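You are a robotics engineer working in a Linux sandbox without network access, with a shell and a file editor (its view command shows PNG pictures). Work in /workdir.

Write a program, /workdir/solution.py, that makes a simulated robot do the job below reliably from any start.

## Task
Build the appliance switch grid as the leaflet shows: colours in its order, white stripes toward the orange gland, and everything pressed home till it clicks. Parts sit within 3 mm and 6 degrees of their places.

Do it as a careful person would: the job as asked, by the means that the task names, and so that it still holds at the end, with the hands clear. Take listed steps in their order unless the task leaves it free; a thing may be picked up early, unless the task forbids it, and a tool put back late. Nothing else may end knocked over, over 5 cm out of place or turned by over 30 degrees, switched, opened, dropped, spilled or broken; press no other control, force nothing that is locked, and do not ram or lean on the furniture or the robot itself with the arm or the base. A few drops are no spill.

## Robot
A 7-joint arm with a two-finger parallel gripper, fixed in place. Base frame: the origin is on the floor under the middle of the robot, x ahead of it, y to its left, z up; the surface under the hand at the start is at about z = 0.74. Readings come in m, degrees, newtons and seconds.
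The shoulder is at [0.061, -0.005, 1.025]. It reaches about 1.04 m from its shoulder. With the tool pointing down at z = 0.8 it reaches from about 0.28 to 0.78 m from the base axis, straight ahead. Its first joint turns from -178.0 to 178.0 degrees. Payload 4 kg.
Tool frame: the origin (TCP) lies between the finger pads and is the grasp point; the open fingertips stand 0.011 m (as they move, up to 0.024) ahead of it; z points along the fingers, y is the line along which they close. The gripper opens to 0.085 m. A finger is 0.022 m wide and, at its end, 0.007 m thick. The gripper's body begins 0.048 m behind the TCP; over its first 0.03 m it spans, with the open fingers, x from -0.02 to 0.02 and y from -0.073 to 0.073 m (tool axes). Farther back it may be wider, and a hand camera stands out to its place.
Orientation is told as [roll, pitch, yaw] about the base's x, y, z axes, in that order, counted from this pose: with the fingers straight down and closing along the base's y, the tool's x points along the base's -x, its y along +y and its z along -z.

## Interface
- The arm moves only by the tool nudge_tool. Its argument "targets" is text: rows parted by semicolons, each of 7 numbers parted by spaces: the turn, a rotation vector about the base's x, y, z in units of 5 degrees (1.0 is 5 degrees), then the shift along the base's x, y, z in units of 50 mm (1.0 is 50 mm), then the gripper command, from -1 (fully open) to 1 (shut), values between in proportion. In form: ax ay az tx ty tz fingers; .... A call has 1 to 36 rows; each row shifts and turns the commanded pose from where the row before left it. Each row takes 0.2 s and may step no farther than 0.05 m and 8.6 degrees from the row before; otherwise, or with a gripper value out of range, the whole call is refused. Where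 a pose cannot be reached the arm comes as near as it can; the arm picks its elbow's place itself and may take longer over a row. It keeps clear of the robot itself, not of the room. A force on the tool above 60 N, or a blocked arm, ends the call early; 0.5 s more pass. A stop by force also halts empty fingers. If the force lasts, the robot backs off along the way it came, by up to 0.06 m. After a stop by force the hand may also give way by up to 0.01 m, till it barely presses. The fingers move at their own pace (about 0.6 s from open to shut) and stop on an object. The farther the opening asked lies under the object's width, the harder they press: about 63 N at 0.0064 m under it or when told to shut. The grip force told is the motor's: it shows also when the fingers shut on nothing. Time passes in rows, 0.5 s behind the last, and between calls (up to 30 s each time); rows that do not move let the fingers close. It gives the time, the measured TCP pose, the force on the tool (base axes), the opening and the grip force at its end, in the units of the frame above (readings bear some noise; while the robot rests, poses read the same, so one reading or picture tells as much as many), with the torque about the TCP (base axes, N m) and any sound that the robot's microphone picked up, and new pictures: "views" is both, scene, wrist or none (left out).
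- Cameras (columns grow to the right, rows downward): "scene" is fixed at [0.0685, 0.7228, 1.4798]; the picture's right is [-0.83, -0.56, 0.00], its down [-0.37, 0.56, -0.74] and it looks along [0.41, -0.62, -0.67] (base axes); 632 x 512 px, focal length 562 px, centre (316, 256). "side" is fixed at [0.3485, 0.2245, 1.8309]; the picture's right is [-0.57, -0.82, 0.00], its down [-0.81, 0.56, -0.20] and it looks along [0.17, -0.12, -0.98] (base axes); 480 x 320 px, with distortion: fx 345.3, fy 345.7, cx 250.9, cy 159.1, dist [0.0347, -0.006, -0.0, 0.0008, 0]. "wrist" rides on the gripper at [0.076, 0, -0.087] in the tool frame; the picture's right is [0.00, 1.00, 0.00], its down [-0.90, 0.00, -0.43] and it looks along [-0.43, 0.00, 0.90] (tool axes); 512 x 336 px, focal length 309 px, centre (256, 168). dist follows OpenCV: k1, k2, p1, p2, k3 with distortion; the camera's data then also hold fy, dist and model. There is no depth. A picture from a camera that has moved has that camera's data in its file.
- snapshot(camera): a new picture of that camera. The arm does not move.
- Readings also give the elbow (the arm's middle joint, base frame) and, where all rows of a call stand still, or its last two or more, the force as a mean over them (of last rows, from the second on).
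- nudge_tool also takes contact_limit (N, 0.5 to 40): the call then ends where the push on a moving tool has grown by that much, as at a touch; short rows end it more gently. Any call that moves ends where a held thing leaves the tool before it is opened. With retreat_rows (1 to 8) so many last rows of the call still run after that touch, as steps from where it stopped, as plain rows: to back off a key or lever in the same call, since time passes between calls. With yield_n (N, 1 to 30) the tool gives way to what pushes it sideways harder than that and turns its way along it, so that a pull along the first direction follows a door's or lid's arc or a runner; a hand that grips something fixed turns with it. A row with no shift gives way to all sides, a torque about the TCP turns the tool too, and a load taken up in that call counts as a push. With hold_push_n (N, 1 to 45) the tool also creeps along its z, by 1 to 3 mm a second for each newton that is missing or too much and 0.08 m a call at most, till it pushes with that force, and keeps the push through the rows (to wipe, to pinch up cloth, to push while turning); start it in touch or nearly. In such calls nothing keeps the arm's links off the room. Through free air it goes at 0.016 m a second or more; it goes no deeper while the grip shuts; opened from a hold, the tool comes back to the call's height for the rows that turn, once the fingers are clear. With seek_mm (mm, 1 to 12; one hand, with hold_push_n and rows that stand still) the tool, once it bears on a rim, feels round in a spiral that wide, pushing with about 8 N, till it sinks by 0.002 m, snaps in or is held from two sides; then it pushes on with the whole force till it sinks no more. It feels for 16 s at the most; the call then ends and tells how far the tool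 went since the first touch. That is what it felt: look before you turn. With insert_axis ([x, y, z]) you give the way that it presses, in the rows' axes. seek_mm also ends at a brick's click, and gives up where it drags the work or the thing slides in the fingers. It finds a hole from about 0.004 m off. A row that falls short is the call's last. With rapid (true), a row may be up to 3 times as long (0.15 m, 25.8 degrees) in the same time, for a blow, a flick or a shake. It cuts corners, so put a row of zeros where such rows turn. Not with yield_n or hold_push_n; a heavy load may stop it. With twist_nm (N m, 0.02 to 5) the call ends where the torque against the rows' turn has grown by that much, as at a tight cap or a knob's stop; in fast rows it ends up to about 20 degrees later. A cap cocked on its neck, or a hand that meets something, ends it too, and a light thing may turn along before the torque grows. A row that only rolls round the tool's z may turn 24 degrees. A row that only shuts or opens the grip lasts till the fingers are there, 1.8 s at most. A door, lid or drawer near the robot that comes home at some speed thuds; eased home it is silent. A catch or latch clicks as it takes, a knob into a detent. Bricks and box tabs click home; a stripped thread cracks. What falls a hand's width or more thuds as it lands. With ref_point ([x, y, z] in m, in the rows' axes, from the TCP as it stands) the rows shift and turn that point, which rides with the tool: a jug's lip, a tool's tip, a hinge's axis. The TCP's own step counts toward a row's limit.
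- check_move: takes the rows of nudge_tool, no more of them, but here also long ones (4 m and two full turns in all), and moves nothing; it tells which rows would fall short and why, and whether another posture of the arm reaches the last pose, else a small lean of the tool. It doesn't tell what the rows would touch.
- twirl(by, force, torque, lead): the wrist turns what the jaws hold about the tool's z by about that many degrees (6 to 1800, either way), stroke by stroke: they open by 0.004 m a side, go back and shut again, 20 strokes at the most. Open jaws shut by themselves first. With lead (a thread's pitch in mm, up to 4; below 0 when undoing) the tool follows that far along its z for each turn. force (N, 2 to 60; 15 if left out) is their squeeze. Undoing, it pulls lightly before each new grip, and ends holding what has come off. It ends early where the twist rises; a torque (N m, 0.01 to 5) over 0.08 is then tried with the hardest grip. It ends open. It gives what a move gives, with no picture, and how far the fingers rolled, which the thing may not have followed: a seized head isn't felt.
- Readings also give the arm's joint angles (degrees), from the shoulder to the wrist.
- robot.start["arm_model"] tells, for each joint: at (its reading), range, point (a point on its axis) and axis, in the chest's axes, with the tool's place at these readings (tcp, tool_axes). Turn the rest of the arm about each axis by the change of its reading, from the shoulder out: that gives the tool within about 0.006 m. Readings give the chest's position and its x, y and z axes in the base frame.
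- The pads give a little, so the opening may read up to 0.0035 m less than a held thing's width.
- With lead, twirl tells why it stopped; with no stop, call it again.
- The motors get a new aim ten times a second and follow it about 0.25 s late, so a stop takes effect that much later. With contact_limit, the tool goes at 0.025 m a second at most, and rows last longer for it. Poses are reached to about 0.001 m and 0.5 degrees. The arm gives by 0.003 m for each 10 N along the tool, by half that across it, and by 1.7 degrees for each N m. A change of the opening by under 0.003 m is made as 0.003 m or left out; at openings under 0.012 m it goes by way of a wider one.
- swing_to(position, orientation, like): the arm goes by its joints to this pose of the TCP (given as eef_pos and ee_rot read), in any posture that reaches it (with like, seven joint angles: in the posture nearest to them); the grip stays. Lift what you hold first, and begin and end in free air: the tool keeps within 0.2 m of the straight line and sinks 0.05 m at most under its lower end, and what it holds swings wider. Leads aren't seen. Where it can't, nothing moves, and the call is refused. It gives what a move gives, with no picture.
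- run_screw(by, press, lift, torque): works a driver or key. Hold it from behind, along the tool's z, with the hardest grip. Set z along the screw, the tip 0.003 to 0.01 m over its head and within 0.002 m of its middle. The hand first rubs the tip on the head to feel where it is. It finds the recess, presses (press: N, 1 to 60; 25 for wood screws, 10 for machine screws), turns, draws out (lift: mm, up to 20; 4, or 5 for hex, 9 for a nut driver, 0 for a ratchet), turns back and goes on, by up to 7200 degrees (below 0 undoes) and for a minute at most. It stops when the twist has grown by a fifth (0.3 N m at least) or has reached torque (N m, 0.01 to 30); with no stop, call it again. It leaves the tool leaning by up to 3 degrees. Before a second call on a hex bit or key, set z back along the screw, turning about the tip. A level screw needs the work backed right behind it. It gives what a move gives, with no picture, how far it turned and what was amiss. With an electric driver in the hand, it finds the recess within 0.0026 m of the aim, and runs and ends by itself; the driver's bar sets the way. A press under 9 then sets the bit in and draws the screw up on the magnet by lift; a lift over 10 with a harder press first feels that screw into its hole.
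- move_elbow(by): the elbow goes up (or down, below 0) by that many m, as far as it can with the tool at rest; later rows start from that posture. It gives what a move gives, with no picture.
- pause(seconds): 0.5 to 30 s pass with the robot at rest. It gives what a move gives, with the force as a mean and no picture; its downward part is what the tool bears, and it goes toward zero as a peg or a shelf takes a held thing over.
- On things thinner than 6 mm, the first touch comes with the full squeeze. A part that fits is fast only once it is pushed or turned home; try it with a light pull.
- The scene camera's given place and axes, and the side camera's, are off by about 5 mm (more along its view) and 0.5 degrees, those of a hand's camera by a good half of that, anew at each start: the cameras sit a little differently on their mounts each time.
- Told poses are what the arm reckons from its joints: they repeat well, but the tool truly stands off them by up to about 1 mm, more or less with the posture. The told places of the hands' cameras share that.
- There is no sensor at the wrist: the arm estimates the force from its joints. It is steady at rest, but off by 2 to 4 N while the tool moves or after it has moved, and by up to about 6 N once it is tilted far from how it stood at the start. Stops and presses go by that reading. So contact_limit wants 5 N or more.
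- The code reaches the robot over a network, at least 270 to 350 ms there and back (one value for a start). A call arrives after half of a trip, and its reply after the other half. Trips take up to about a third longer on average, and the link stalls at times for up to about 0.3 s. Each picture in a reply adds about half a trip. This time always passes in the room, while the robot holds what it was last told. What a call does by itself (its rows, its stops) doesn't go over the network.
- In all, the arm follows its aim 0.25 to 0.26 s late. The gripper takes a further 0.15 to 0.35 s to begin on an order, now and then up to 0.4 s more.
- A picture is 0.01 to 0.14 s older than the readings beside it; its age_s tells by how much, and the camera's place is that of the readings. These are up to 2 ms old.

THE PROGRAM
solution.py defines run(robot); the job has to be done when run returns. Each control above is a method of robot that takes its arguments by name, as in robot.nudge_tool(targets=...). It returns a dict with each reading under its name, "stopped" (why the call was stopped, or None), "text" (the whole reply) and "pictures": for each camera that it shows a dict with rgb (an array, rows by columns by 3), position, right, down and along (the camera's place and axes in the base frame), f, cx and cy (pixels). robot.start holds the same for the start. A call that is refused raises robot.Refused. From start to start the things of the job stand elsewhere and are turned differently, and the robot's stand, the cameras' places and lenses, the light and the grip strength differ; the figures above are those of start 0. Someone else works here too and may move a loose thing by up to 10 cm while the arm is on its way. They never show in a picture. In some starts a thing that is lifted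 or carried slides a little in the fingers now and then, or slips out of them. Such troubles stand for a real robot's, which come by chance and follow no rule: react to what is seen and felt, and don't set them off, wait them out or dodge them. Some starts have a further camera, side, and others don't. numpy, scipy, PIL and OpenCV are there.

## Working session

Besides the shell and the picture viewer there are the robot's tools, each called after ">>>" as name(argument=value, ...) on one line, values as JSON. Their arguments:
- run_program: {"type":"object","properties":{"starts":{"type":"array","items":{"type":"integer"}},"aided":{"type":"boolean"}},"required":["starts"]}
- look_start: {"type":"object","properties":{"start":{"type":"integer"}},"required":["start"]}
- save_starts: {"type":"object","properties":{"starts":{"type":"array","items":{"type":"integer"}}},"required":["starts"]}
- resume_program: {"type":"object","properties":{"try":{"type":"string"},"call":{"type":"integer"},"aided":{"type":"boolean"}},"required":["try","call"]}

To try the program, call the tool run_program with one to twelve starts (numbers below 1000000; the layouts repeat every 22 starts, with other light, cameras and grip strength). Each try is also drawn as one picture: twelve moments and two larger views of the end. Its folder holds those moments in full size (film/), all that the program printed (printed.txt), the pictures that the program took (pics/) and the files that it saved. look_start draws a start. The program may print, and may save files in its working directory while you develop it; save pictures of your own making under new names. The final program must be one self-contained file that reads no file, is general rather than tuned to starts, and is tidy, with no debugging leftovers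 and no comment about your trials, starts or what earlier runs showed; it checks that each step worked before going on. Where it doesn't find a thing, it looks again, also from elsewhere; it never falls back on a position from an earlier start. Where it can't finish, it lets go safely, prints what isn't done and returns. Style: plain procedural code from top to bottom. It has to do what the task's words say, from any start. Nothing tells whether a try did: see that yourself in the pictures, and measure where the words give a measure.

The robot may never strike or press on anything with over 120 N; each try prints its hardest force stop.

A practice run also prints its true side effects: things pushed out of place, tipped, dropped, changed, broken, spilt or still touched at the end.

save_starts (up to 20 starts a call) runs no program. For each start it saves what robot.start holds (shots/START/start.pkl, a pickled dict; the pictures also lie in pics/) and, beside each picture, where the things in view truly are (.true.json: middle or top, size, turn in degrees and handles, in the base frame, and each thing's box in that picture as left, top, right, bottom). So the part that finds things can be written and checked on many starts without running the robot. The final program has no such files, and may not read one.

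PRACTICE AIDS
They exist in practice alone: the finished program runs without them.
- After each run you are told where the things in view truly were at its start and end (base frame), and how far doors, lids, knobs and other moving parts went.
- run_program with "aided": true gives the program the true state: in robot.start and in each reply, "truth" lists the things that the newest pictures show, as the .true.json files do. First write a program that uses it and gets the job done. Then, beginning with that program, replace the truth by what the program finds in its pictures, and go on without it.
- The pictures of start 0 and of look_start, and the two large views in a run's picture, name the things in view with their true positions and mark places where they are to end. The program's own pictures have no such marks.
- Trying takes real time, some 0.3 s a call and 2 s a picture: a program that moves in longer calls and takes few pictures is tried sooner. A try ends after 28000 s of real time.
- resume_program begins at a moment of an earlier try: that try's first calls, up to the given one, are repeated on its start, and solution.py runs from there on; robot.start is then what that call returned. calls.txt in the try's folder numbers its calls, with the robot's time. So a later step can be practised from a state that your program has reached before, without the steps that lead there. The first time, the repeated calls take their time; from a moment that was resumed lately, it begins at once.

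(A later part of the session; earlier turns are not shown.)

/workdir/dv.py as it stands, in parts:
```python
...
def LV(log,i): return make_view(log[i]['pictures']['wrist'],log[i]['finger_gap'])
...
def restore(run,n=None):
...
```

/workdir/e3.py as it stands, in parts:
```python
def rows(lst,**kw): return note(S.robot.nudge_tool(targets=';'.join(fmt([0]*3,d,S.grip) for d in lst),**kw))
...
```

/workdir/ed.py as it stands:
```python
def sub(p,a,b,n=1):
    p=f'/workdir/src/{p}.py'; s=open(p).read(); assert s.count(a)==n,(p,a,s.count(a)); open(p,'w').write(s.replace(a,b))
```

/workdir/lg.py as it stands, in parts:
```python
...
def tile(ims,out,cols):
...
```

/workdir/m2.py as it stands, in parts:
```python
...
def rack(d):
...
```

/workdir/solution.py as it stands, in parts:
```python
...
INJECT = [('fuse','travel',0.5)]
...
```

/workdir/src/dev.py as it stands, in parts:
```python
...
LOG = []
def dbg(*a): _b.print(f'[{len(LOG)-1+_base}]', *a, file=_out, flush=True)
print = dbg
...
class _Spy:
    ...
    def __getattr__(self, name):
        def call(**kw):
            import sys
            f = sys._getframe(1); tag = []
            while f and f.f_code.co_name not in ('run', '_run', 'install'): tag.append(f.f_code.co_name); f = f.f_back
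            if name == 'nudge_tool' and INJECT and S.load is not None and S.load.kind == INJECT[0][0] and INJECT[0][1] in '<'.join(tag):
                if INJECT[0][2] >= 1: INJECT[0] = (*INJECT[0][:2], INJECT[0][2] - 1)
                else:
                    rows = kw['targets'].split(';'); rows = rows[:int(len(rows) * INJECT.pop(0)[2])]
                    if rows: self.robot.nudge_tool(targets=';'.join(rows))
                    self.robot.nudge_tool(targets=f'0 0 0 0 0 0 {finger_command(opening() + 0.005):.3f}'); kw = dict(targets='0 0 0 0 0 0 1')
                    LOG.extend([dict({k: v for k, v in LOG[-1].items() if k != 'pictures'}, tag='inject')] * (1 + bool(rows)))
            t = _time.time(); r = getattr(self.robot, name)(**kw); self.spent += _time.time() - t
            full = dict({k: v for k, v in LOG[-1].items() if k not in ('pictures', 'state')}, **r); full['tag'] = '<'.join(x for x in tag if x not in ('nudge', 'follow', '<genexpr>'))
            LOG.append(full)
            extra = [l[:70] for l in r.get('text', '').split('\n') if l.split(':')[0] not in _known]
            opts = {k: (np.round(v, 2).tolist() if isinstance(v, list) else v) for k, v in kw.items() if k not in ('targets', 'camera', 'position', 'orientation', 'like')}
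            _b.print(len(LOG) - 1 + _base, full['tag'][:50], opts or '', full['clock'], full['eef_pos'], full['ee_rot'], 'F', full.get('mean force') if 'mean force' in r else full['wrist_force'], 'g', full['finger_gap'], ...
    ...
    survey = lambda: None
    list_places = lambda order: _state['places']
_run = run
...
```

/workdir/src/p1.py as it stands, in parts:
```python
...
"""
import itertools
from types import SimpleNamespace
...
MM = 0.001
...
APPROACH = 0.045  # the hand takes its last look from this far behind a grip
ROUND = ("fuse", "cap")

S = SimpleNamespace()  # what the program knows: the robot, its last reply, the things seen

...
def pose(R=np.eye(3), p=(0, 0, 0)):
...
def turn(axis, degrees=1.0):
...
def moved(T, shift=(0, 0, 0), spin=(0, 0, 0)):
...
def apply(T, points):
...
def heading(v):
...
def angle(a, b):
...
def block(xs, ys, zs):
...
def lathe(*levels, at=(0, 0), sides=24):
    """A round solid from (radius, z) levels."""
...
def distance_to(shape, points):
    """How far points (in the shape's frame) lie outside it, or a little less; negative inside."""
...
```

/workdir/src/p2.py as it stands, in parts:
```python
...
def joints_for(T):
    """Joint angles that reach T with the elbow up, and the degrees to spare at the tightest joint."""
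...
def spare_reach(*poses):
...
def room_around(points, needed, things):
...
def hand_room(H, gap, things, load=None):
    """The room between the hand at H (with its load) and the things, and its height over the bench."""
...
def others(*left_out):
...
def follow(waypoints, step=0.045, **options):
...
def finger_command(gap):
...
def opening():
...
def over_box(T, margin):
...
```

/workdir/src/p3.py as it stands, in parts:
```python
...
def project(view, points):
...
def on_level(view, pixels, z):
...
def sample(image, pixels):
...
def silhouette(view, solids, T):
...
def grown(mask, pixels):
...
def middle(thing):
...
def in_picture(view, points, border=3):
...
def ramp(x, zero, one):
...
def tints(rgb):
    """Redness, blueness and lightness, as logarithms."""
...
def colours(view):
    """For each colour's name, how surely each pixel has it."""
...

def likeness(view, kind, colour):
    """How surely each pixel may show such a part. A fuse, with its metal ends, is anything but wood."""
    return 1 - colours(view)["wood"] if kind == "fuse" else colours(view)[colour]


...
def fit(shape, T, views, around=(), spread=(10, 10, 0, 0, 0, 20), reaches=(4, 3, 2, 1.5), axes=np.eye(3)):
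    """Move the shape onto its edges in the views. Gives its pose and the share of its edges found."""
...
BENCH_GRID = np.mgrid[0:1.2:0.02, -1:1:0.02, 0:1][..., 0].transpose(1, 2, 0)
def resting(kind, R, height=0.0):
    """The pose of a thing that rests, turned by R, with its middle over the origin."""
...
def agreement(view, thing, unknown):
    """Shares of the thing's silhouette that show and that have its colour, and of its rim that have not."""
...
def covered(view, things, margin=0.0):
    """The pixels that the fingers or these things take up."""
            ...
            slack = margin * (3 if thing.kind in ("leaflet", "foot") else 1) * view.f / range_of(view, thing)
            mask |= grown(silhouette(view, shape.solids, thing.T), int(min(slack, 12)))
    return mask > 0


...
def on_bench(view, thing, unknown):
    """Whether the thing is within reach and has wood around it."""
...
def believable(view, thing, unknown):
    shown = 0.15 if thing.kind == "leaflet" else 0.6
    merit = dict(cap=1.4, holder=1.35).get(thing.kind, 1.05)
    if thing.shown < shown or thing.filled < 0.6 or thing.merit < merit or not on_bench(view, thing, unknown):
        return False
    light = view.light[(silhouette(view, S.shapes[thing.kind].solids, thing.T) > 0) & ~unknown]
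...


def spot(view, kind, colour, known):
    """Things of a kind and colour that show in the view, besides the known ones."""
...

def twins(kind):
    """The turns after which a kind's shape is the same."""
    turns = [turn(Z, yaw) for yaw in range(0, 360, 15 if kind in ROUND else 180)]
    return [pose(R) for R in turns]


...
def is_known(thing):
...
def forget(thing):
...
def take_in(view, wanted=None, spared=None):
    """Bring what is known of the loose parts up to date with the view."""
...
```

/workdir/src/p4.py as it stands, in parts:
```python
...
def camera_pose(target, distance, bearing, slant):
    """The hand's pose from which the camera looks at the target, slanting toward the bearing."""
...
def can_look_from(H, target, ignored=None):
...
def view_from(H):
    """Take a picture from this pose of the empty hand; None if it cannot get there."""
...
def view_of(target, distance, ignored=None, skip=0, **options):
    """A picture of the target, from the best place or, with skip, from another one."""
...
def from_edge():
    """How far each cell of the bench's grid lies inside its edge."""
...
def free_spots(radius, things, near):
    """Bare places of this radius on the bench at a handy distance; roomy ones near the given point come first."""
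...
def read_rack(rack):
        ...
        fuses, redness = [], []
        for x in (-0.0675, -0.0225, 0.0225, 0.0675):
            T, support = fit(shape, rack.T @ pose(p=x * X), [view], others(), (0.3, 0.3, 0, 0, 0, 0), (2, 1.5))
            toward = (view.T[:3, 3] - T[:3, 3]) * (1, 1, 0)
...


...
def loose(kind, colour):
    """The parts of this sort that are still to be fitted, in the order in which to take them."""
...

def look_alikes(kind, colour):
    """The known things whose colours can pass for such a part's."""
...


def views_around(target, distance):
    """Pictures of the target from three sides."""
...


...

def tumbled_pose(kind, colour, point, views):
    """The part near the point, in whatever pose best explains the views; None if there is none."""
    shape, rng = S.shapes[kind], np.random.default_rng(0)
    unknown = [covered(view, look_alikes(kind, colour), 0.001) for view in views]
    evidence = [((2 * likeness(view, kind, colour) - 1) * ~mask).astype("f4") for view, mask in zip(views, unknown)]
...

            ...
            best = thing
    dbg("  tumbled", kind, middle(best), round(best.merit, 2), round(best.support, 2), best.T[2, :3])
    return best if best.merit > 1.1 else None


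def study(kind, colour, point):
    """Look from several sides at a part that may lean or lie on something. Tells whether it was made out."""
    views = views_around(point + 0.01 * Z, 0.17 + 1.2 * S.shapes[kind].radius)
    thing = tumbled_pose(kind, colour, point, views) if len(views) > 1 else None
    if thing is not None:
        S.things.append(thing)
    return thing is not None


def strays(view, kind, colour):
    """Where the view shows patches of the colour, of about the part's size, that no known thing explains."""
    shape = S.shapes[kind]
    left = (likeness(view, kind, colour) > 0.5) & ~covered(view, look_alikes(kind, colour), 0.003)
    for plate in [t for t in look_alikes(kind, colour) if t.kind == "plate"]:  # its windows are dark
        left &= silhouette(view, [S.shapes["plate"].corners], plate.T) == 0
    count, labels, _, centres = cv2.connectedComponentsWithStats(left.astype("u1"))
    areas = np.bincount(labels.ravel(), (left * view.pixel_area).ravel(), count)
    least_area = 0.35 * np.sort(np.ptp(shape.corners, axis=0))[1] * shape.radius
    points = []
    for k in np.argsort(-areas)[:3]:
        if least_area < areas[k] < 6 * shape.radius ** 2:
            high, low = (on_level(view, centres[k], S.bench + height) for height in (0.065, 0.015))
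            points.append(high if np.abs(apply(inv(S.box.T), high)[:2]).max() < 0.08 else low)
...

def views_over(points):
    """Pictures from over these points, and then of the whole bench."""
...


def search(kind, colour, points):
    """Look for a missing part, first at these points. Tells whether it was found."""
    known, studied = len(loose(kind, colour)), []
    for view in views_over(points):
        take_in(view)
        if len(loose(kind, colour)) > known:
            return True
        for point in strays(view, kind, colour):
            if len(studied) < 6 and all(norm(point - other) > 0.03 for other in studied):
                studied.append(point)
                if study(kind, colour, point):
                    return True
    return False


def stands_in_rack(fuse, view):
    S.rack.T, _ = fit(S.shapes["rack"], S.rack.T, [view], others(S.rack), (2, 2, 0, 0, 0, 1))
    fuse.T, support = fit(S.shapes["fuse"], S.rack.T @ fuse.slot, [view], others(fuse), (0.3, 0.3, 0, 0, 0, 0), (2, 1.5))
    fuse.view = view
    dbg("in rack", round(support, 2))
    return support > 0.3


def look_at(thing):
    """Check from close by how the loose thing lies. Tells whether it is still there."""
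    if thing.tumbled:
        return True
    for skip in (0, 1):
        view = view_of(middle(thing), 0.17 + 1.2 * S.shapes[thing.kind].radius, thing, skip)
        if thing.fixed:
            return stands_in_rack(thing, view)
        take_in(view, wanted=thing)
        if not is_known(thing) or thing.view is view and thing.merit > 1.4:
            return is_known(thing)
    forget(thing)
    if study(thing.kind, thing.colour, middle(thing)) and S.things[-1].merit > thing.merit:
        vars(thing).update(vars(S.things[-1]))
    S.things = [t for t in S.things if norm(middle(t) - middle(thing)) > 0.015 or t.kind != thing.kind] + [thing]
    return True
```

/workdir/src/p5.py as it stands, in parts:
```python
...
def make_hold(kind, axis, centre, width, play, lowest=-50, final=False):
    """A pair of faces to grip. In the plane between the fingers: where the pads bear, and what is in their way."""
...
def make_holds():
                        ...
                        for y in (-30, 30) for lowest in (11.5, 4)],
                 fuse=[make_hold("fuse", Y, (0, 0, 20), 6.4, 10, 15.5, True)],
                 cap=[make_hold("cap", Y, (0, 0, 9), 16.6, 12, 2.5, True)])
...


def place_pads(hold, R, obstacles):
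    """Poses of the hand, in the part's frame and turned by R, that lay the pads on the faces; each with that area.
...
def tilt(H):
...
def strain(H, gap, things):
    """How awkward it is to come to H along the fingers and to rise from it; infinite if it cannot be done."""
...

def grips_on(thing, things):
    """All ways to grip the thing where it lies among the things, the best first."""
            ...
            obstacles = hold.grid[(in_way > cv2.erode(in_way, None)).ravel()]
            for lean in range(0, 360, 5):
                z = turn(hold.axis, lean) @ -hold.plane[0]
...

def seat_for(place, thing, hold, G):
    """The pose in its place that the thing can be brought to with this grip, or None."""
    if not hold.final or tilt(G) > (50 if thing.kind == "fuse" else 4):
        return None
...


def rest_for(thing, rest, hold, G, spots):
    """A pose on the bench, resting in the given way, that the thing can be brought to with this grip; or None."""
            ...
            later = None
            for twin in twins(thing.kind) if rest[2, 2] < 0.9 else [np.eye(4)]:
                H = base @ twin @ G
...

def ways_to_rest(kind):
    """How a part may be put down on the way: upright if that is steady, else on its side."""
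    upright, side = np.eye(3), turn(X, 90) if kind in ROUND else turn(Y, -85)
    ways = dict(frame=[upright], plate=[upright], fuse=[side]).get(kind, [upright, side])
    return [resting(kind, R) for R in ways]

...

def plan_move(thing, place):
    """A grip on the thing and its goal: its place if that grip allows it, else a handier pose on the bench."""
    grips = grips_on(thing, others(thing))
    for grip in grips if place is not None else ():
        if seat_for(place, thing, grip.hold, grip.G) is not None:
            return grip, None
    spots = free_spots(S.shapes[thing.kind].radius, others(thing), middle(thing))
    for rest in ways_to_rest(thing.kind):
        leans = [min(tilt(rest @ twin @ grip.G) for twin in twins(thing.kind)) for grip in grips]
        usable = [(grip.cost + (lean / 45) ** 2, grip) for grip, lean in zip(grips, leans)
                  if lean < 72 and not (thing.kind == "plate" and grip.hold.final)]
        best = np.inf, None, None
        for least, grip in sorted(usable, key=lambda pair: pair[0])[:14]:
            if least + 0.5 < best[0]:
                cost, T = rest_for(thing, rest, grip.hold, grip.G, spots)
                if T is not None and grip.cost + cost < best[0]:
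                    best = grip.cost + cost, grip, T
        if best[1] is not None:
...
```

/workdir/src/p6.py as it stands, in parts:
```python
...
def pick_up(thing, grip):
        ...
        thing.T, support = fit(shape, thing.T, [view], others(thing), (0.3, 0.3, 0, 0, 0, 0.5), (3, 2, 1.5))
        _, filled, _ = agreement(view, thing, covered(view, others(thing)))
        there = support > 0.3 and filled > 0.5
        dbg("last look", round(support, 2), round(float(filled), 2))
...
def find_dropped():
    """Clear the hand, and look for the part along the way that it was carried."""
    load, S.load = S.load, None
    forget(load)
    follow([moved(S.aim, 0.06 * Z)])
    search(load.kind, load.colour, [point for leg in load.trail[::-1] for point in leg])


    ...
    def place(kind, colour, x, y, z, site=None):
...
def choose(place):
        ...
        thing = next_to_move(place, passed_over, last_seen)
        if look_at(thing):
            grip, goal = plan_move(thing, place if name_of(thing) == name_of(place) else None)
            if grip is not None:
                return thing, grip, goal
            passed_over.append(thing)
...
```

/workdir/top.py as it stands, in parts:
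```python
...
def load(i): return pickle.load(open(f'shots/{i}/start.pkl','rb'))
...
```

```bash
cd /workdir && python3 - <<'E'
from ed import sub
sub('p1','''ROUND = ("fuse", "cap")
''','''ROUND = ("fuse", "cap")
SLOTS = (-67.5, -22.5, 22.5, 67.5)  # of the fuse rack, in millimetres
''')
sub('p3','''def likeness(view, kind, colour):
    """How surely each pixel may show such a part. A fuse, with its metal ends, is anything but wood."""
    return 1 - colours(view)["wood"] if kind == "fuse" else colours(view)[colour]
''','''def rack_top(view):
    """The pixels that show the plain top of the fuse rack."""
    top = silhouette(view, [block((-78, 78), (-12.5, 12.5), (9.5,)) * MM], S.rack.T)
    holes = silhouette(view, [lathe((4.5, 9.5), at=(x, 0)) * MM for x in SLOTS], S.rack.T)
    return (top > holes) & ~covered(view, [t for t in S.things if t.kind == "fuse" and t.fixed], 0.001)


def likeness(view, kind, colour):
    """How surely each pixel may show such a part. A fuse, with its metal ends, is whatever is not wood."""
    if kind != "fuse":
        return colours(view)[colour]
    odd, top = 1 - colours(view)["wood"], rack_top(view)
    if top.any():
        tint = tints(cv2.GaussianBlur(view.rgb, (0, 0), 0.7))[top]
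        odd[top] = ramp(norm((tint - np.median(tint, axis=0)) * (2.5, 2.5, 1), axis=1), 0.2, 0.4)
    return odd
''')
sub('p3','''            mask |= grown(silhouette(view, shape.solids, thing.T), int(min(slack, 12)))
''','''            solids = [shape.corners] if thing.kind == "plate" else shape.solids  # its windows can pass for parts
            mask |= grown(silhouette(view, solids, thing.T), int(min(slack, 12)))
''')
sub('p3','''    turns = [turn(Z, yaw) for yaw in range(0, 360, 15 if kind in ROUND else 180)]
    return [pose(R) for R in turns]
''','''    turns = [pose(turn(Z, yaw)) for yaw in range(0, 360, 15 if kind in ROUND else 180)]
    if kind == "fuse":
        turns += [pose(turn(X, 180), 2 * S.shapes[kind].middle) @ T for T in turns]
    return turns
''')
sub('p3','''    merit = dict(cap=1.4, holder=1.35).get(thing.kind, 1.05)
    if thing.shown < shown or thing.filled < 0.6 or thing.merit < merit or not on_bench(view, thing, unknown):
''','''    merit = dict(cap=1.4, holder=1.35, fuse=1.25).get(thing.kind, 1.05)
    if thing.kind == "fuse":
        return thing.shown > shown and thing.merit > merit and on_bench(view, thing, unknown)
    if thing.shown < shown or thing.filled < 0.6 or thing.merit < merit or not on_bench(view, thing, unknown):
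''')
sub('p4','''        for x in (-0.0675, -0.0225, 0.0225, 0.0675):
            T, support = fit(shape, rack.T @ pose(p=x * X)''','''        for x in SLOTS:
            T, support = fit(shape, rack.T @ pose(p=x * MM * X)''')
s=open('src/p4.py').read()
a=s.index('def look_alikes('); b=s.index('def views_around(')
s=s[:a]+'''def clutter(view, kind, colour, margin, spared=None):
    """The pixels taken up by known things that can pass for such a part."""
    dark = ["black", "grey", "brown"]
    shows = dict(leaflet=[colour], foot=[colour], box=dark, frame=dark, rack=dark, stand=dark, plate=dark, cap=dark,
                 fuse=["white", *dark])
    if kind == "fuse":
        return covered(view, others(spared), margin) & ~rack_top(view)
    return covered(view, [t for t in others(spared) if colour in (t.colour, *shows.get(t.kind, ()))], margin)


'''+s[b:]
a=s.index('def study('); b=s.index('def views_over(')
s=s[:a]+'''def study(kind, colour, point):
    """Look from several sides at a part that may lean or lie on something. Gives the part, or None."""
    views = views_around(point + 0.01 * Z, 0.17 + 1.2 * S.shapes[kind].radius)
    return tumbled_pose(kind, colour, point, views) if len(views) > 1 else None


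def strays(view, kind, colour):
    """Where the view shows patches of the part's colour and size that no known thing explains."""
    shape, inside = S.shapes[kind], BENCH_GRID[from_edge() > 0.03]
    left = (likeness(view, kind, colour) > 0.5) & ~clutter(view, kind, colour, 0.003)
    count, labels, _, centres = cv2.connectedComponentsWithStats(left.astype("u1"))
    areas = np.bincount(labels.ravel(), (left * view.pixel_area).ravel(), count)
    least_area = 0.35 * np.sort(np.ptp(shape.corners, axis=0))[1] * shape.radius
    points = [middle(t) for t in spot(view, kind, colour, S.things)] if kind == "fuse" else []
    for k in np.argsort(-areas)[:5]:
        if least_area < areas[k] < 6 * shape.radius ** 2:
            high, low = (on_level(view, centres[k], S.bench + height) for height in (0.065, 0.015))
            points.append(high if over_box(pose(p=high), -0.015) else low)
    return [point for point in points if norm((inside - point)[:, :2], axis=1).min() < 0.02]


'''+s[b:]
a=s.index('def search(')
s=s[:a]+'''def search(kind, colour, points):
    """Look for a missing part, first at these points. Tells whether it was found."""
    known, studied = len(loose(kind, colour)), []
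    for view in views_over(points):
        take_in(view)
        if len(loose(kind, colour)) > known:
            return True
        for point in strays(view, kind, colour)[:2 if len(studied) < 10 else 0]:
            if all(norm(point - other) > 0.02 for other in studied):
                studied.append(point)
                thing = study(kind, colour, point)
                if thing is not None:
                    S.things.append(thing)
                    return True
    return False


def stands_in_rack(fuse, view):
    S.rack.T, _ = fit(S.shapes["rack"], S.rack.T, [view], others(S.rack), (2, 2, 0, 0, 0, 1))
    fuse.T, support = fit(S.shapes["fuse"], S.rack.T @ fuse.slot, [view], others(fuse), (0.3, 0.3, 0, 0, 0, 0), (2, 1.5))
    fuse.view = view
    dbg("in rack", round(support, 2))
    return support > 0.55


def look_at(thing):
    """Check from close by how the loose thing lies. Tells whether it is still there."""
    if thing.tumbled:
        return True
    if thing.fixed:
        return any(stands_in_rack(thing, view_of(middle(thing), 0.19, S.rack, skip, slants=(-25, 25, -35, 35)))
                   for skip in (0, 1))
    for skip in (0, 1) if thing.kind != "fuse" else ():
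        view = view_of(middle(thing), 0.17 + 1.2 * S.shapes[thing.kind].radius, thing, skip)
        take_in(view, wanted=thing)
        if not is_known(thing) or thing.view is view and thing.merit > 1.4:
            return is_known(thing)
    forget(thing)
    closer = study(thing.kind, thing.colour, middle(thing))
    if closer is not None and (thing.kind == "fuse" or closer.merit > thing.merit):
        vars(thing).update(vars(closer))
    S.things = [t for t in S.things if norm(middle(t) - middle(thing)) > 0.015 or t.kind != thing.kind] + [thing]
    return closer is not None or thing.kind != "fuse"
'''
open('src/p4.py','w').write(s)
sub('p4','unknown = [covered(view, look_alikes(kind, colour), 0.001) for view in views]','unknown = [clutter(view, kind, colour, 0.001) for view in views]')
sub('p6','agreement(view, thing, covered(view, others(thing)))','agreement(view, thing, clutter(view, thing.kind, thing.colour, 0, thing))')
sub('p6','there = support > 0.3 and filled > 0.5','there = support > 0.3 and filled > (0.3 if thing.kind == "fuse" else 0.5)')
sub('p6','''    """Clear the hand, and look for the part along the way that it was carried."""
    load, S.load = S.load, None
    forget(load)
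    follow([moved(S.aim, 0.06 * Z)])
    search(load.kind, load.colour, [point for leg in load.trail[::-1] for point in leg])
''','''    """Clear the hand, and look for the part back along the way that it was carried."""
    load, S.load = S.load, None
    points = [S.aim[:3, 3]] + [point for leg in load.trail[::-1] for point in leg]
    follow([moved(S.aim, 0.06 * Z)])
    if hasattr(load, "slot"):  # a fuse may have dropped back into its hole
        load.T, load.fixed = S.rack.T @ load.slot, True
        if look_at(load):
            return
    forget(load)
    search(load.kind, load.colour, points)
''')
sub('p5','''                 fuse=[make_hold("fuse", Y, (0, 0, 20), 6.4, 10, 15.5, True)],''','''                 fuse=[make_hold("fuse", Y, (0, 0, 20), 6.4, 10, 15.5, True), make_hold("fuse", Y, (0, 0, 12.6), 6.4, 10)],''')
s=open('src/p5.py').read()
a=s.index('def grips_on('); b=s.index('            for lean in range(0, 360, 5):')
s=s[:a]+'''def obstacles_for(hold, T, support):
    """Points between the fingers' planes that the pads must not pass: of the part at T, the bench and its support."""
    lowest = apply(T, hold.grid)[:, 2] - abs(T[2, :3] @ hold.axis) * (hold.gap / 2 + 0.007)
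    in_way = (hold.in_way | (lowest < S.bench + MM)).reshape(161, 161).astype("u1")
    coarse = hold.grid.reshape(161, 161, 3)[::2, ::2].reshape(-1, 3)
    for thing, side, distance in itertools.product(support, (-1, 1), (hold.width / 2, hold.gap / 2 + 0.007)):
        room = distance_to(S.shapes[thing.kind], apply(inv(thing.T) @ T, coarse + side * distance * hold.axis))
        in_way |= cv2.resize(room.reshape(81, 81), (161, 161)) < 0.8 * MM
    return hold.grid[(in_way > cv2.erode(in_way, None)).ravel()]


def grips_on(thing, things):
    """All ways to grip the thing where it lies among the things, the best first."""
    points = apply(thing.T, S.shapes[thing.kind].points)
    support = [t for t in things if thing.tumbled and room_around(points, 0, [t]) < 0.004]
    level = pose(turn(Z, heading(thing.T[2, :2])))
    grips = []
    for twin in [level @ twin for twin in twins(thing.kind)] if thing.kind in ROUND else [np.eye(4)]:
        T = thing.T @ twin
        for hold in S.holds[thing.kind]:
            if abs(T[2, :3] @ hold.axis) > (0.8 if thing.tumbled and thing.kind not in ROUND else 0.2):
                continue
            obstacles = obstacles_for(hold, T, support)
'''+s[b:]
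open('src/p5.py','w').write(s)
sub('dev','''                    self.robot.nudge_tool(targets=f'0 0 0 0 0 0 {finger_command(opening() + 0.005):.3f}'); kw = dict(targets='0 0 0 0 0 0 1')
                    LOG.extend([dict({k: v for k, v in LOG[-1].items() if k != 'pictures'}, tag='inject')] * (1 + bool(rows)))''','''                    self.robot.nudge_tool(targets=';'.join([f'{spec[3] if len(spec) > 3 else "0 0 0 0 0 0"} {finger_command(opening() + 0.005):.3f}'] * 4)); kw = dict(targets='0 0 0 0 0 0 1')
                    LOG.extend([dict({k: v for k, v in LOG[-1].items() if k != 'pictures'}, tag='inject')] * (1 + bool(rows)))''')
sub('dev','''rows = kw['targets'].split(';'); rows = rows[:int(len(rows) * INJECT.pop(0)[2])]''','''spec = INJECT.pop(0); rows = kw['targets'].split(';'); rows = rows[:int(len(rows) * spec[2])]''')
sub('dev',"_state['places']","_state['places'][:STOP]")
E
sed -i "s|+'\\\\n'+open('/workdir/src/dev.py')|+'\\\\nSTOP = '+__import__('os').environ.get('STOP','99')+'\\\\n'+open('/workdir/src/dev.py')|" mk.py; tail -1 mk.py; grep -h "in rack" runs/02[56]*/out.txt | awk '{print $NF}' | sort -n | tr '\n' ' '
cat > t.py <<'E'
from dv import *
log=restore('27',450)
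fu=[t for t in S.things if t.kind=='fuse' and abs(t.T[1,3]+.182)<.01][0]; forget(fu)
p=np.array([.648,-.117,.753]); t0=time.time()
for i in (466,468,470,472,475,480,482,542,544):
    v=LV(log,i); print(i,[q.round(3).tolist() for q in strays(v,'fuse','brown')]); stands_in_rack(fu,v)
th=tumbled_pose('fuse','brown',p,[LV(log,i) for i in (472,475,480)]); S.things.append(th); print(time.time()-t0); t0=time.time()
g,goal=plan_move(th,S.places[0]); print(tilt(g.H),g.cost,goal,time.time()-t0)
for z,c in ((0,(.5,-.3)),(.0095,(.671,-.2))):
  for yaw in (0,45,90):
    th.T=pose(turn(Z,yaw),(*c,z))@resting('fuse',turn(X,90))@pose(turn(Z,37)); t0=time.time()
    g,goal=plan_move(th,S.places[0]); print(z,yaw,g and (round(tilt(g.H)),round(tilt(g.G)),g.cost.round(2),g.hold.final,goal is None,(hand_room(g.H,g.hold.gap,others(th))[0]*1000).round(1),(hand_room(g.H,g.hold.gap,[])[1]*1000).round(1)),round(time.time()-t0,1))
E
python3 t.py
```

```text
open('/workdir/solution.py','w').write(src+'\nRESUME = '+res+'\nINJECT = '+__import__('os').environ.get('INJ','[]')+'\nSTOP = '+__import__('os').environ.get('STOP','99')+'\n'+open('/workdir/src/dev.py').read())
0.65 0.66 0.68 0.68 0.7 0.71 0.71 0.72 0.73 0.74 0.74 0.74 0.76 0.76 0.77 0.77 0.77 0.77 0.77 0.77 0.77 0.77 0.78 0.78 0.78 0.78 0.78 0.79 0.79 0.79 0.8 0.8 0.8 0.8 0.8 0.81 0.81 0.81 0.81 0.81 0.81 0.82 0.82 0.82 0.82 0.82 0.82 0.82 0.83 0.83 0.83 0.83 0.83 0.83 0.83 0.84 0.84 0.84 0.84 0.84 0.85 0.85 0.85 0.85 0.86 0.86 0.87 0.87 0.88 0.89 0.91 0.92 466 [[0.647, -0.115, 0.753], [0.534, -0.124, 0.755], [0.647, -0.115, 0.755], [0.691, -0.218, 0.755]]
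in rack 0.66
468 [[0.646, -0.116, 0.753], [0.532, -0.12, 0.755], [0.647, -0.115, 0.755]]
in rack 0.6
470 [[0.647, -0.115, 0.753], [0.524, -0.126, 0.755], [0.643, -0.118, 0.755]]
in rack 0.24
472 [[0.647, -0.115, 0.753], [0.535, -0.121, 0.755], [0.647, -0.116, 0.755], [0.667, -0.021, 0.755]]
in rack 0.45
475 [[0.648, -0.117, 0.753], [0.816, -0.249, 0.755], [0.645, -0.114, 0.755]]
in rack 0.2
480 [[0.648, -0.115, 0.753], [0.644, -0.117, 0.755]]
in rack 0.2
482 [[0.646, -0.116, 0.753], [0.526, -0.115, 0.755], [0.604, 0.209, 0.755], [0.644, -0.112, 0.755], [0.681, -0.137, 0.755], [0.388, 0.03, 0.755]]
in rack 0.14
542 [[0.647, -0.115, 0.753], [0.525, -0.123, 0.755], [0.643, -0.117, 0.755]]
in rack 0.38
544 [[0.647, -0.117, 0.753], [0.568, 0.349, 0.755], [0.645, -0.112, 0.755], [0.526, -0.112, 0.755], [0.502, 0.35, 0.755], [0.604, 0.212, 0.755]]
in rack 0
  tumbled fuse [ 0.6718 -0.119   0.7458] 0.38 0.79 [ 0.6951 -0.6808 -0.231 ]
3.1552040576934814Traceback (most recent call last):
  File "/workdir/t.py", line 8, in <module>
    g,goal=plan_move(th,S.places[0]); print(tilt(g.H),g.cost,goal,time.time()-t0)
           ~~~~~~~~~^^^^^^^^^^^^^^^^
  File "/workdir/src/p5.py", line 182, in plan_move
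    grips = grips_on(thing, others(thing))
  File "/workdir/src/p5.py", line 91, in grips_on
    points = apply(thing.T, S.shapes[thing.kind].points)
                   ^^^^^^^
AttributeError: 'NoneType' object has no attribute 'T'
```

```bash
cd /workdir && python3 - <<'E'
from ed import sub
sub('p4','''    point = grid[sum(sample(cv2.GaussianBlur(e, (0, 0), blur), project(view, grid)[None])[0]
                     for view, e, blur in zip(views, evidence, blurs)).argmax()]
''','''    votes = sum(np.sqrt(sample(cv2.GaussianBlur(e.clip(0), (0, 0), blur), project(view, grid)[None])[0])
                for view, e, blur in zip(views, evidence, blurs))
    point = grid[np.argmax(votes * (1 - 6 * norm((grid - point)[:, :2], axis=1)))]
''')
sub('p4','return support > 0.55','return support > 0.5')
E
python3 t.py | tail -9
```

```text
  tumbled fuse [ 0.6474 -0.1159  0.7546] 1.42 0.8 [ 0.0212 -0.0058 -0.9998]
3.275259494781494
1.2595624351622996 0.0040600058297669585 None 3.054596424102783
0 0 (0, 90, np.float64(0.18), True, False, np.float64(92.0), np.float64(1.6)) 2.5
0 45 (0, 90, np.float64(0.09), True, False, np.float64(92.0), np.float64(1.6)) 2.1
0 90 (0, 90, np.float64(0.14), True, False, np.float64(92.0), np.float64(1.6)) 2.4
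0.0095 0 (0, 90, np.float64(2.04), True, False, np.float64(1.6), np.float64(11.1)) 2.4
0.0095 45 (0, 90, np.float64(1.95), True, False, np.float64(1.6), np.float64(11.1)) 2.3
0.0095 90 (0, 90, np.float64(1.93), True, False, np.float64(1.6), np.float64(11.1)) 2.7
```

```bash
cd /workdir && cat > t.py <<'E'
from dv import *
log=restore('27',450)
th=[t for t in S.things if t.kind=='fuse' and abs(t.T[1,3]+.182)<.01][0]; th.fixed=False; th.tumbled=True
th.T=pose(turn(Z,45),(.5,-.3,0))@resting('fuse',turn(X,90))@pose(turn(Z,37))
G=grips_on(th,others(th)); print(len(G))
seen=set()
for g in G:
    k=(round(tilt(g.H)),round(tilt(g.G)),g.hold.final)
    if k not in seen and k[2]: seen.add(k); print(k,g.cost.round(2),g.G[:3,3].round(4),seat_for(S.places[0],th,g.hold,g.G) is not None,end='; ')
log=restore('26.5',None); ims=[]
for i in range(611,650):
    if log[i].get('pictures'):
        v=LV(log,i); 
        for p in (np.array([.54,.21,.748]),np.array([.54,-.18,.748])):
          if in_picture(v,p[None],8)[0] and norm(p-v.T[:3,3])<.35:
            x,y=project(v,p).astype(int); im=cv2.resize(np.pad((255*(v.rgb/255)**.6).astype('u1'),((50,50),(50,50),(0,0)))[y:y+100,x:x+100],None,fx=2.5,fy=2.5,interpolation=cv2.INTER_CUBIC); cv2.putText(im,f'{i}',(2,14),0,.5,(255,255,0)); ims.append(im)
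tile(ims,'v/a.png',5)
E
python3 t.py
```

```text
112
(0, 90, True) 0.09 [-0.0226  0.      0.028 ] False; (5, 85, True) 1.19 [0.0233 0.     0.0291] False; (10, 80, True) 2.87 [0.0237 0.     0.0313] False; 
```

View /workdir/v/a.png

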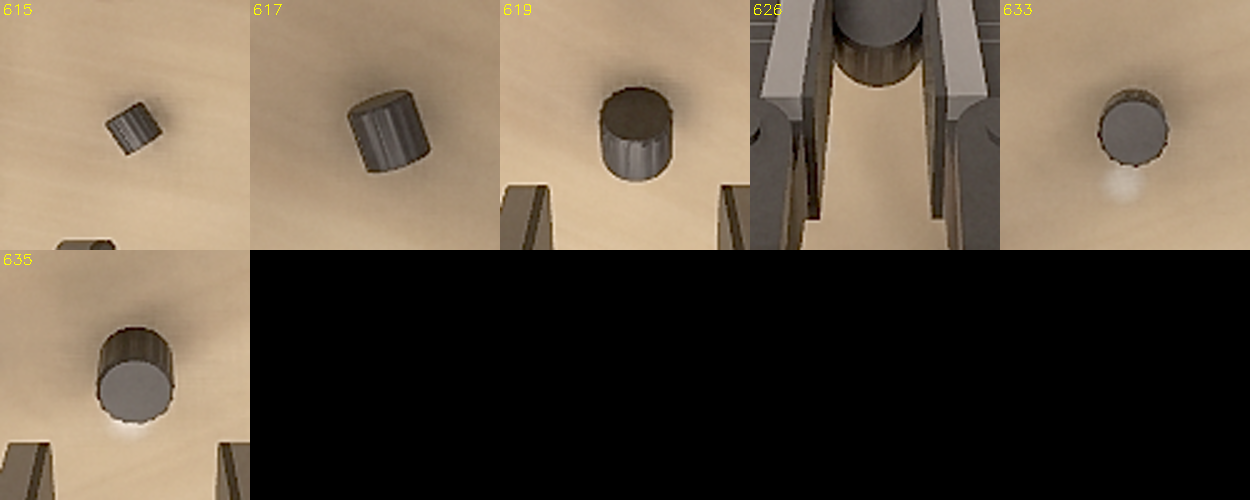

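```bash
cd /workdir && python3 - <<'E'
from ed import sub
sub('p5','''make_hold("fuse", Y, (0, 0, 12.6), 6.4, 10)],
                 cap=[make_hold("cap", Y, (0, 0, 9), 16.6, 12, 2.5, True)])''','''make_hold("fuse", Y, (0, 0, 16), 6.4, 10, 2)],
                 cap=[make_hold("cap", Y, (0, 0, 9), 16.6, 12, 2.5, True), make_hold("cap", Y, (0, 0, 7), 16.6, 12)])''')
sub('p5','''    ways = dict(frame=[upright], plate=[upright], fuse=[side]).get(kind, [upright, side])
    return [resting(kind, R) for R in ways]''','''    return [resting(kind, R) for R in ([upright] if kind in ("frame", "plate") else [upright, side])]''')
sub('p5','''    """How a part may be put down on the way: upright if that is steady, else on its side."""''','''    """How a part may be put down on the way: upright, or else on its side."""''')
sub('p5','''    if not hold.final or tilt(G) > (50 if thing.kind == "fuse" else 4):''','''    if not hold.final or tilt(G) > (30 if thing.kind == "fuse" else 4):''')
sub('p4','''    dbg("  tumbled", kind, middle(best), round(best.merit, 2), round(best.support, 2), best.T[2, :3])
    return best if best.merit > 1.1 else None
''','''    dbg("  tumbled", kind, middle(best), round(best.merit, 2), round(best.support, 2), best.T[2, :3])
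    if kind in ROUND:
        settle(best, views)
    return best if best.merit > 1.1 else None
''')
sub('p4','''def tumbled_pose(''','''def settle(thing, views):
    """A round part that seems nearly to stand or to lie flat does so exactly."""
    shape, lean = S.shapes[thing.kind], angle(thing.T[:3, 2], Z)
    off = 90 * round(lean / 90) - lean
    if abs(off) < 9:
        R = turn(turn(Z, heading(thing.T[:3, 2])) @ Y, off) @ thing.T[:3, :3]
        T = pose(R, middle(thing) - R @ shape.middle)
        points = apply(T, shape.points)
        rooms = [room for room in (points[:, 2].min() - S.bench, room_around(points, 0, S.things)) if abs(room) < 0.0035]
        thing.T, _ = fit(shape, moved(T, -sum(rooms[:1]) * Z), views, S.things, (2, 2, 0, 0, 0, 4))


def tumbled_pose(''')
sub('p4','''def look_at(thing):''','''def hollowness(view, centre, facing):
    """How much the middle of a cap's end differs in lightness from its rim, as a logarithm."""
    R = Rotation.align_vectors([facing], [Z])[0].as_matrix()
    inner, rim = (tints(sample(view.rgb, project(view, centre + lathe(*rings) @ R.T * MM)[None])[0].mean(0))[2]
                  for rings in (((0.8, 0), (1.6, 0), (2.2, 0)), ((5.5, 0), (6.3, 0))))
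    return abs(inner - rim)


def find_open_end(cap):
    """Look at one end of the cap, and turn its pose end for end if the opening is at the other one."""
    places = []
    for end, side, slant in itertools.product((1, -1), range(-180, 180, 20), (-50, -35, -10, 15, 35, 50)):
        centre = middle(cap) + end * 0.0077 * cap.T[:3, 2]
        H = camera_pose(centre, 0.17, heading(centre - S.shoulder) + side, slant)
        places.append((angle(end * cap.T[:3, 2], -(H @ S.mount)[:3, 2]) + abs(side) / 20, end, centre, H))
    for aslant, end, centre, H in sorted(places, key=lambda place: place[0]):
        view = view_from(H) if aslant < 70 and can_look_from(H, centre, cap) else None
        if view is not None:
            T, _ = fit(S.shapes["cap"], cap.T, [view], others(cap), (2, 2, 0, 0, 0, 4))
            hollow = hollowness(view, centre + (T - cap.T)[:3, 3], end * T[:3, 2])
            dbg("  hollow", end, round(aslant), round(float(hollow), 2))
            if (hollow > 0.2) == (end > 0):
                cap.T = cap.T @ pose(turn(X, 180), 2 * S.shapes["cap"].middle)
            return


def look_at(thing):''')
sub('p6','''        if look_at(thing):
            grip, goal''','''        if look_at(thing):
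            if thing.kind == "cap":
                find_open_end(thing)
            grip, goal''')
E
cat > t.py <<'E'
from dv import *
log=restore('27',450)
th=[t for t in S.things if t.kind=='fuse' and abs(t.T[1,3]+.182)<.01][0]; th.fixed=False; th.tumbled=True
for z,c in ((0,(.5,-.3)),(0,(.7,-.3)),(.0095,(.671,-.2))):
  for yaw in (0,45,90):
    th.T=pose(turn(Z,yaw),(*c,z))@resting('fuse',turn(X,90))@pose(turn(Z,37)); t0=time.time()
    g,goal=plan_move(th,S.places[0]); print(z,yaw,g and (round(tilt(g.H)),round(tilt(g.G)),g.cost.round(2),g.hold.final,goal is None or (round(goal[2,2]),round(tilt(goal@g.G))),g.G[:3,3].round(4),(hand_room(g.H,g.hold.gap,others(th))[0]*1000).round(1),(hand_room(g.H,g.hold.gap,[])[1]*1000).round(1)),round(time.time()-t0,1))
th=loose('cap','black')[0]; pl=[p for p in S.places if p.kind=='cap'][0]
for R in (turn(X,180),turn(X,90)):
  for yaw in (0,90,180,270):
    th.T=pose(turn(Z,yaw),(.5,-.3,0))@resting('cap',R); t0=time.time()
    g,goal=plan_move(th,pl); print(yaw,g and (round(tilt(g.H)),round(tilt(g.G)),g.cost.round(2),g.hold.final,goal is None or (round(goal[2,2]),round(tilt(goal@g.G)))),round(time.time()-t0,1))
E
python3 t.py | sed 's/np.float64//g'
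```

```text
0 0 (25, 65, (3.96), False, (1, 65), array([0.0241, 0.    , 0.0239]), (92.0), (1.9)) 8.6
0 45 (25, 65, (3.98), False, (1, 65), array([0.0241, 0.    , 0.0239]), (92.0), (1.9)) 1.9
0 90 (25, 65, (3.93), False, (1, 65), array([0.0241, 0.    , 0.0239]), (22.5), (1.9)) 2.4
0 0 (0, 90, (1.41), True, (0, 0), array([-0.0226,  0.    ,  0.028 ]), (11.0), (1.6)) 2.0
0 45 (25, 65, (5.97), False, (1, 65), array([0.0241, 0.    , 0.0239]), (1.6), (1.9)) 5.6
0 90 (25, 65, (5.56), False, (1, 65), array([-0.0242,  0.    ,  0.0218]), (3.2), (2.1)) 6.8
0.0095 0 (25, 65, (5.78), False, (1, 65), array([0.0241, 0.    , 0.0239]), (1.9), (11.4)) 12.1
0.0095 45 (25, 65, (6.08), False, (1, 65), array([0.0241, 0.    , 0.0239]), (1.9), (11.4)) 6.9
0.0095 90 (20, 70, (5.16), True, (1, 70), array([0.0219, 0.    , 0.0344]), (1.7), (9.1)) 2.4
0 None 25.3
90 None 26.2
180 None 27.5
270 None 21.3
0 (25, 65, (1.06), True, (1, 65)) 6.5
90 (25, 65, (1.03), True, (1, 65)) 5.8
180 (25, 65, (1.12), True, (1, 65)) 7.0
270 (25, 65, (1.81), True, (1, 65)) 10.0
```

```bash
cd /workdir && python3 - <<'E'
from ed import sub
s=open('src/p5.py').read()
a=s.index('def grips_on('); b=s.index('def seat_for(')
s=s[:a]+'''def suits_fitting(kind, hold, G):
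    return hold.final and tilt(G) < (31 if kind == "fuse" else 4)


def lean_at_rest(kind, hold, G, rest):
    """The least tilt of the hand that has the part so gripped and resting so; with no rest, fitted."""
    if rest is None:
        return 0 if suits_fitting(kind, hold, G) else np.inf
    if kind == "plate" and hold.final:
        return np.inf
    return min(tilt(rest @ twin @ G) for twin in (twins(kind)[:24] if rest[2, 2] < 0.9 else [np.eye(4)]))


def grips_on(thing, rest):
    """The ways to grip the thing where it lies so that it can then rest so, or be fitted; the best first."""
    kind, things = thing.kind, others(thing)
    points = apply(thing.T, S.shapes[kind].points)
    support = [t for t in things if thing.tumbled and room_around(points, 0, [t]) < 0.004]
    level = pose(turn(Z, heading(thing.T[2, :2])))
    grips = []
    for hold in S.holds[kind]:
        turns = [np.c_[np.cross(hold.axis, z), hold.axis, z]
                 for z in (turn(hold.axis, lean) @ -hold.plane[0] for lean in range(0, 360, 5))]
        turns = [(R, later) for R in turns if (later := lean_at_rest(kind, hold, pose(R), rest)) < 72]
        for twin in [level @ twin for twin in twins(kind)] if kind in ROUND else [np.eye(4)]:
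            T = thing.T @ twin
            usable = [(R, later) for R, later in turns if tilt(T @ pose(R)) < 61]
            if not usable or abs(T[2, :3] @ hold.axis) > (0.8 if thing.tumbled and kind not in ROUND else 0.2):
                continue
            obstacles = obstacles_for(hold, T, support)
            for R, later in usable:
                for (shallow, (G, area)), flip in itertools.product(enumerate(place_pads(hold, R, obstacles)), (0, 180)):
                    G, share = G @ pose(turn(Z, flip)), area / min(len(hold.face) / 4, 200)
                    H = T @ G
                    if share > 0.12 and spare_reach(H) > 2:
                        cost = ((tilt(H) / 45) ** 2 + 3 * ramp(share, 0.7, 0.1) + abs(joints_for(H)[0][6]) / 500
                                + shallow + (not hold.final))
                        grips.append(SimpleNamespace(hold=hold, twin=twin, G=G, H=H, cost=cost, later=(later / 45) ** 2))
    possible = []
    for grip in sorted(grips, key=lambda grip: grip.cost + grip.later)[:1500]:
        grip.cost += strain(grip.H, grip.hold.gap, things)
        if grip.cost < np.inf:
            possible.append(grip)
        if len(possible) == 200:
            break
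    return sorted(possible, key=lambda grip: grip.cost + grip.later)


'''+s[b:]
a=s.index('def plan_move(')
s=s[:a]+'''def plan_move(thing, place):
    """A grip on the thing and its goal: its place if that grip allows it, else a handier pose on the bench."""
    for grip in grips_on(thing, None) if place is not None else ():
        if seat_for(place, thing, grip.hold, grip.G) is not None:
            return grip, None
    spots = free_spots(S.shapes[thing.kind].radius, others(thing), middle(thing))
    for rest in ways_to_rest(thing.kind):
        best = np.inf, None, None
        for grip in grips_on(thing, rest)[:14]:
            if grip.cost + grip.later + 0.5 < best[0]:
                cost, T = rest_for(thing, rest, grip.hold, grip.G, spots)
                if T is not None and grip.cost + cost < best[0]:
                    best = grip.cost + cost, grip, T
        if best[1] is not None:
            return best[1:]
    return None, None
'''
open('src/p5.py','w').write(s)
sub('p5','''    if not hold.final or tilt(G) > (30 if thing.kind == "fuse" else 4):''','''    if not suits_fitting(thing.kind, hold, G):''')
sub('p5','for twin in twins(thing.kind) if rest[2, 2] < 0.9 else [np.eye(4)]:','for twin in twins_at_rest(thing.kind, rest):')
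sub('p5','''    return min(tilt(rest @ twin @ G) for twin in (twins(kind)[:24] if rest[2, 2] < 0.9 else [np.eye(4)]))''','''    return min(tilt(rest @ twin @ G) for twin in twins_at_rest(kind, rest))''')
sub('p5','''def lean_at_rest(''','''def twins_at_rest(kind, rest):
    """The turns that let a part on its side lie on another side of the same shape."""
    return [T for T in twins(kind) if T[2, 2] > 0] if rest[2, 2] < 0.9 else [np.eye(4)]


def lean_at_rest(''')
sub('p3','''def twins(kind):''','''@functools.cache
def twins(kind):''')
sub('p1','import itertools','import functools\nimport itertools')
E
python3 t.py | sed 's/np.float64//g'; python3 --version
```

```text
0 0 (25, 65, (3.96), False, (1, 65), array([0.0241, 0.    , 0.0239]), (92.0), (1.9)) 9.7
0 45 (25, 65, (3.98), False, (1, 65), array([0.0241, 0.    , 0.0239]), (92.0), (1.9)) 2.2
0 90 (25, 65, (3.93), False, (1, 65), array([0.0241, 0.    , 0.0239]), (22.5), (1.9)) 2.4
0 0 (0, 90, (1.41), True, (0, 0), array([-0.0226,  0.    ,  0.028 ]), (11.0), (1.6)) 2.3
0 45 (25, 65, (5.97), False, (1, 65), array([0.0241, 0.    , 0.0239]), (1.6), (1.9)) 6.8
0 90 (25, 65, (5.56), False, (1, 65), array([-0.0242,  0.    ,  0.0218]), (3.2), (2.1)) 6.9
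0.0095 0 (25, 65, (5.78), False, (1, 65), array([0.0241, 0.    , 0.0239]), (1.9), (11.4)) 11.4
0.0095 45 (25, 65, (6.08), False, (1, 65), array([0.0241, 0.    , 0.0239]), (1.9), (11.4)) 7.1
0.0095 90 (20, 70, (5.16), True, (1, 70), array([0.0219, 0.    , 0.0344]), (1.7), (9.1)) 2.9
0 None 25.2
90 None 22.9
180 None 25.0
270 None 19.9
0 (25, 65, (1.06), True, (1, 65)) 5.9
90 (25, 65, (1.03), True, (1, 65)) 3.8
180 (25, 65, (1.12), True, (1, 65)) 5.6
270 (25, 65, (1.81), True, (1, 65)) 8.5
Python 3.13.15
```

```bash
cd /workdir && python3 - <<'E'
from ed import sub
sub('p5','''    possible = []
    for grip in sorted(grips, key=lambda grip: grip.cost + grip.later)[:1500]:
        grip.cost += strain(grip.H, grip.hold.gap, things)
        if grip.cost < np.inf:
            possible.append(grip)
        if len(possible) == 200:
            break
    return sorted(possible, key=lambda grip: grip.cost + grip.later)
''','''    best = {}  # of grips that sit alike on the part, only the handiest
    for grip in sorted(grips, key=lambda grip: grip.cost):
        key = id(grip.hold), *(grip.G[:3] / MM).round().ravel()
        rival = best[key].cost if key in best else np.inf
        if grip.cost < rival - 0.05:
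            grip.cost += strain(grip.H, grip.hold.gap, things)
            if grip.cost < rival:
                best[key] = grip
    return sorted(best.values(), key=lambda grip: grip.cost + grip.later)
''')
sub('p5','for grip in grips_on(thing, rest)[:14]:','for grip in grips_on(thing, rest)[:24]:')
sub('p5','''    best, things = (7, None), others(thing)
''','''    best, things = (7, None), others(thing)
    if max(hand_room(rest @ twin @ G, hold.gap, [])[1] for twin in twins_at_rest(thing.kind, rest)) < 0.8 * MM:
        return best
''')
E
python3 t.py | sed 's/np.float64//g' | cut -c1-60,100-
```

```text
0 0 (25, 65, (3.96), False, (1, 65), array([0.0241, 0.    , 
0 45 (25, 65, (3.98), False, (1, 65), array([0.0241, 0.    ,
0 90 (25, 65, (3.93), False, (1, 65), array([0.0241, 0.    ,
0 0 (0, 90, (1.41), True, (0, 0), array([-0.0226,  0.    ,  
0 45 (25, 65, (5.97), False, (1, 65), array([0.0241, 0.    ,
0 90 (25, 65, (5.56), False, (1, 65), array([-0.0242,  0.   
0.0095 0 (25, 65, (5.78), False, (1, 65), array([0.0241, 0. 
0.0095 45 (25, 65, (6.08), False, (1, 65), array([0.0241, 0.
0.0095 90 (20, 70, (5.16), True, (1, 70), array([0.0219, 0. 
0 None 5.1
90 None 6.0
180 None 6.1
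270 None 5.0
0 (25, 65, (1.06), True, (1, 65)) 0.5
90 (25, 65, (1.03), True, (1, 65)) 0.5
180 (25, 65, (1.12), True, (1, 65)) 0.7
270 (25, 65, (1.81), True, (1, 65)) 0.6
```

```bash
cd /workdir && cat > t2.py <<'E'
from dv import *
log=restore('27',450)
th=loose('cap','black')[0]
th.T=pose(turn(Z,0),(.5,-.3,0))@resting('cap',turn(X,180)); rest=ways_to_rest('cap')[1]
G=grips_on(th,rest); print(len(G))
for g in G[:40:2]: print(round(tilt(g.H)),g.cost.round(2),round(g.later,2),(g.G[:3,3]*1000).round(1),round(1000*max(hand_room(rest @ twin @ g.G, g.hold.gap, [])[1] for twin in twins_at_rest('cap', rest)),1))
E
python3 t2.py
```

```text
56
25 1.62 2.09 [ -4.5   0.  -12.1] -5.9
30 1.94 1.78 [  5.2   0.  -12. ] -6.6
35 2.27 1.49 [  6.9   0.  -11.6] -6.0
20 1.4 2.42 [  2.7   0.  -12.1] -10.1
40 2.63 1.23 [  8.7   0.  -11.1] -5.3
30 2.14 1.78 [  5.2   0.  -12. ] -44.0
25 1.84 2.09 [ -4.5   0.  -12.1] -48.9
35 2.47 1.49 [  6.9   0.  -11.6] -35.2
20 1.58 2.42 [ -2.7   0.  -12.1] -54.9
40 2.85 1.23 [ -8.7   0.  -11.1] -22.6
45 3.28 1.0 [-10.3   0.  -10.4] -9.9
50 3.75 0.79 [-11.9   0.   -9.5] -3.6
55 4.27 0.6 [-13.3   0.   -8.4] -2.7
60 4.84 0.44 [-14.5   0.   -7.2] -1.8
25 3.3 2.09 [ -6.2   0.  -15.7] -4.2
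30 3.61 1.78 [ -7.2   0.  -15.4] -4.6
20 3.02 2.42 [ -4.1   0.  -15.9] -8.7
20 3.07 2.42 [  4.1   0.  -15.9] -8.7
30 3.8 1.78 [  7.2   0.  -15.4] -43.0
25 3.5 2.09 [ -6.2   0.  -15.7] -48.1
```

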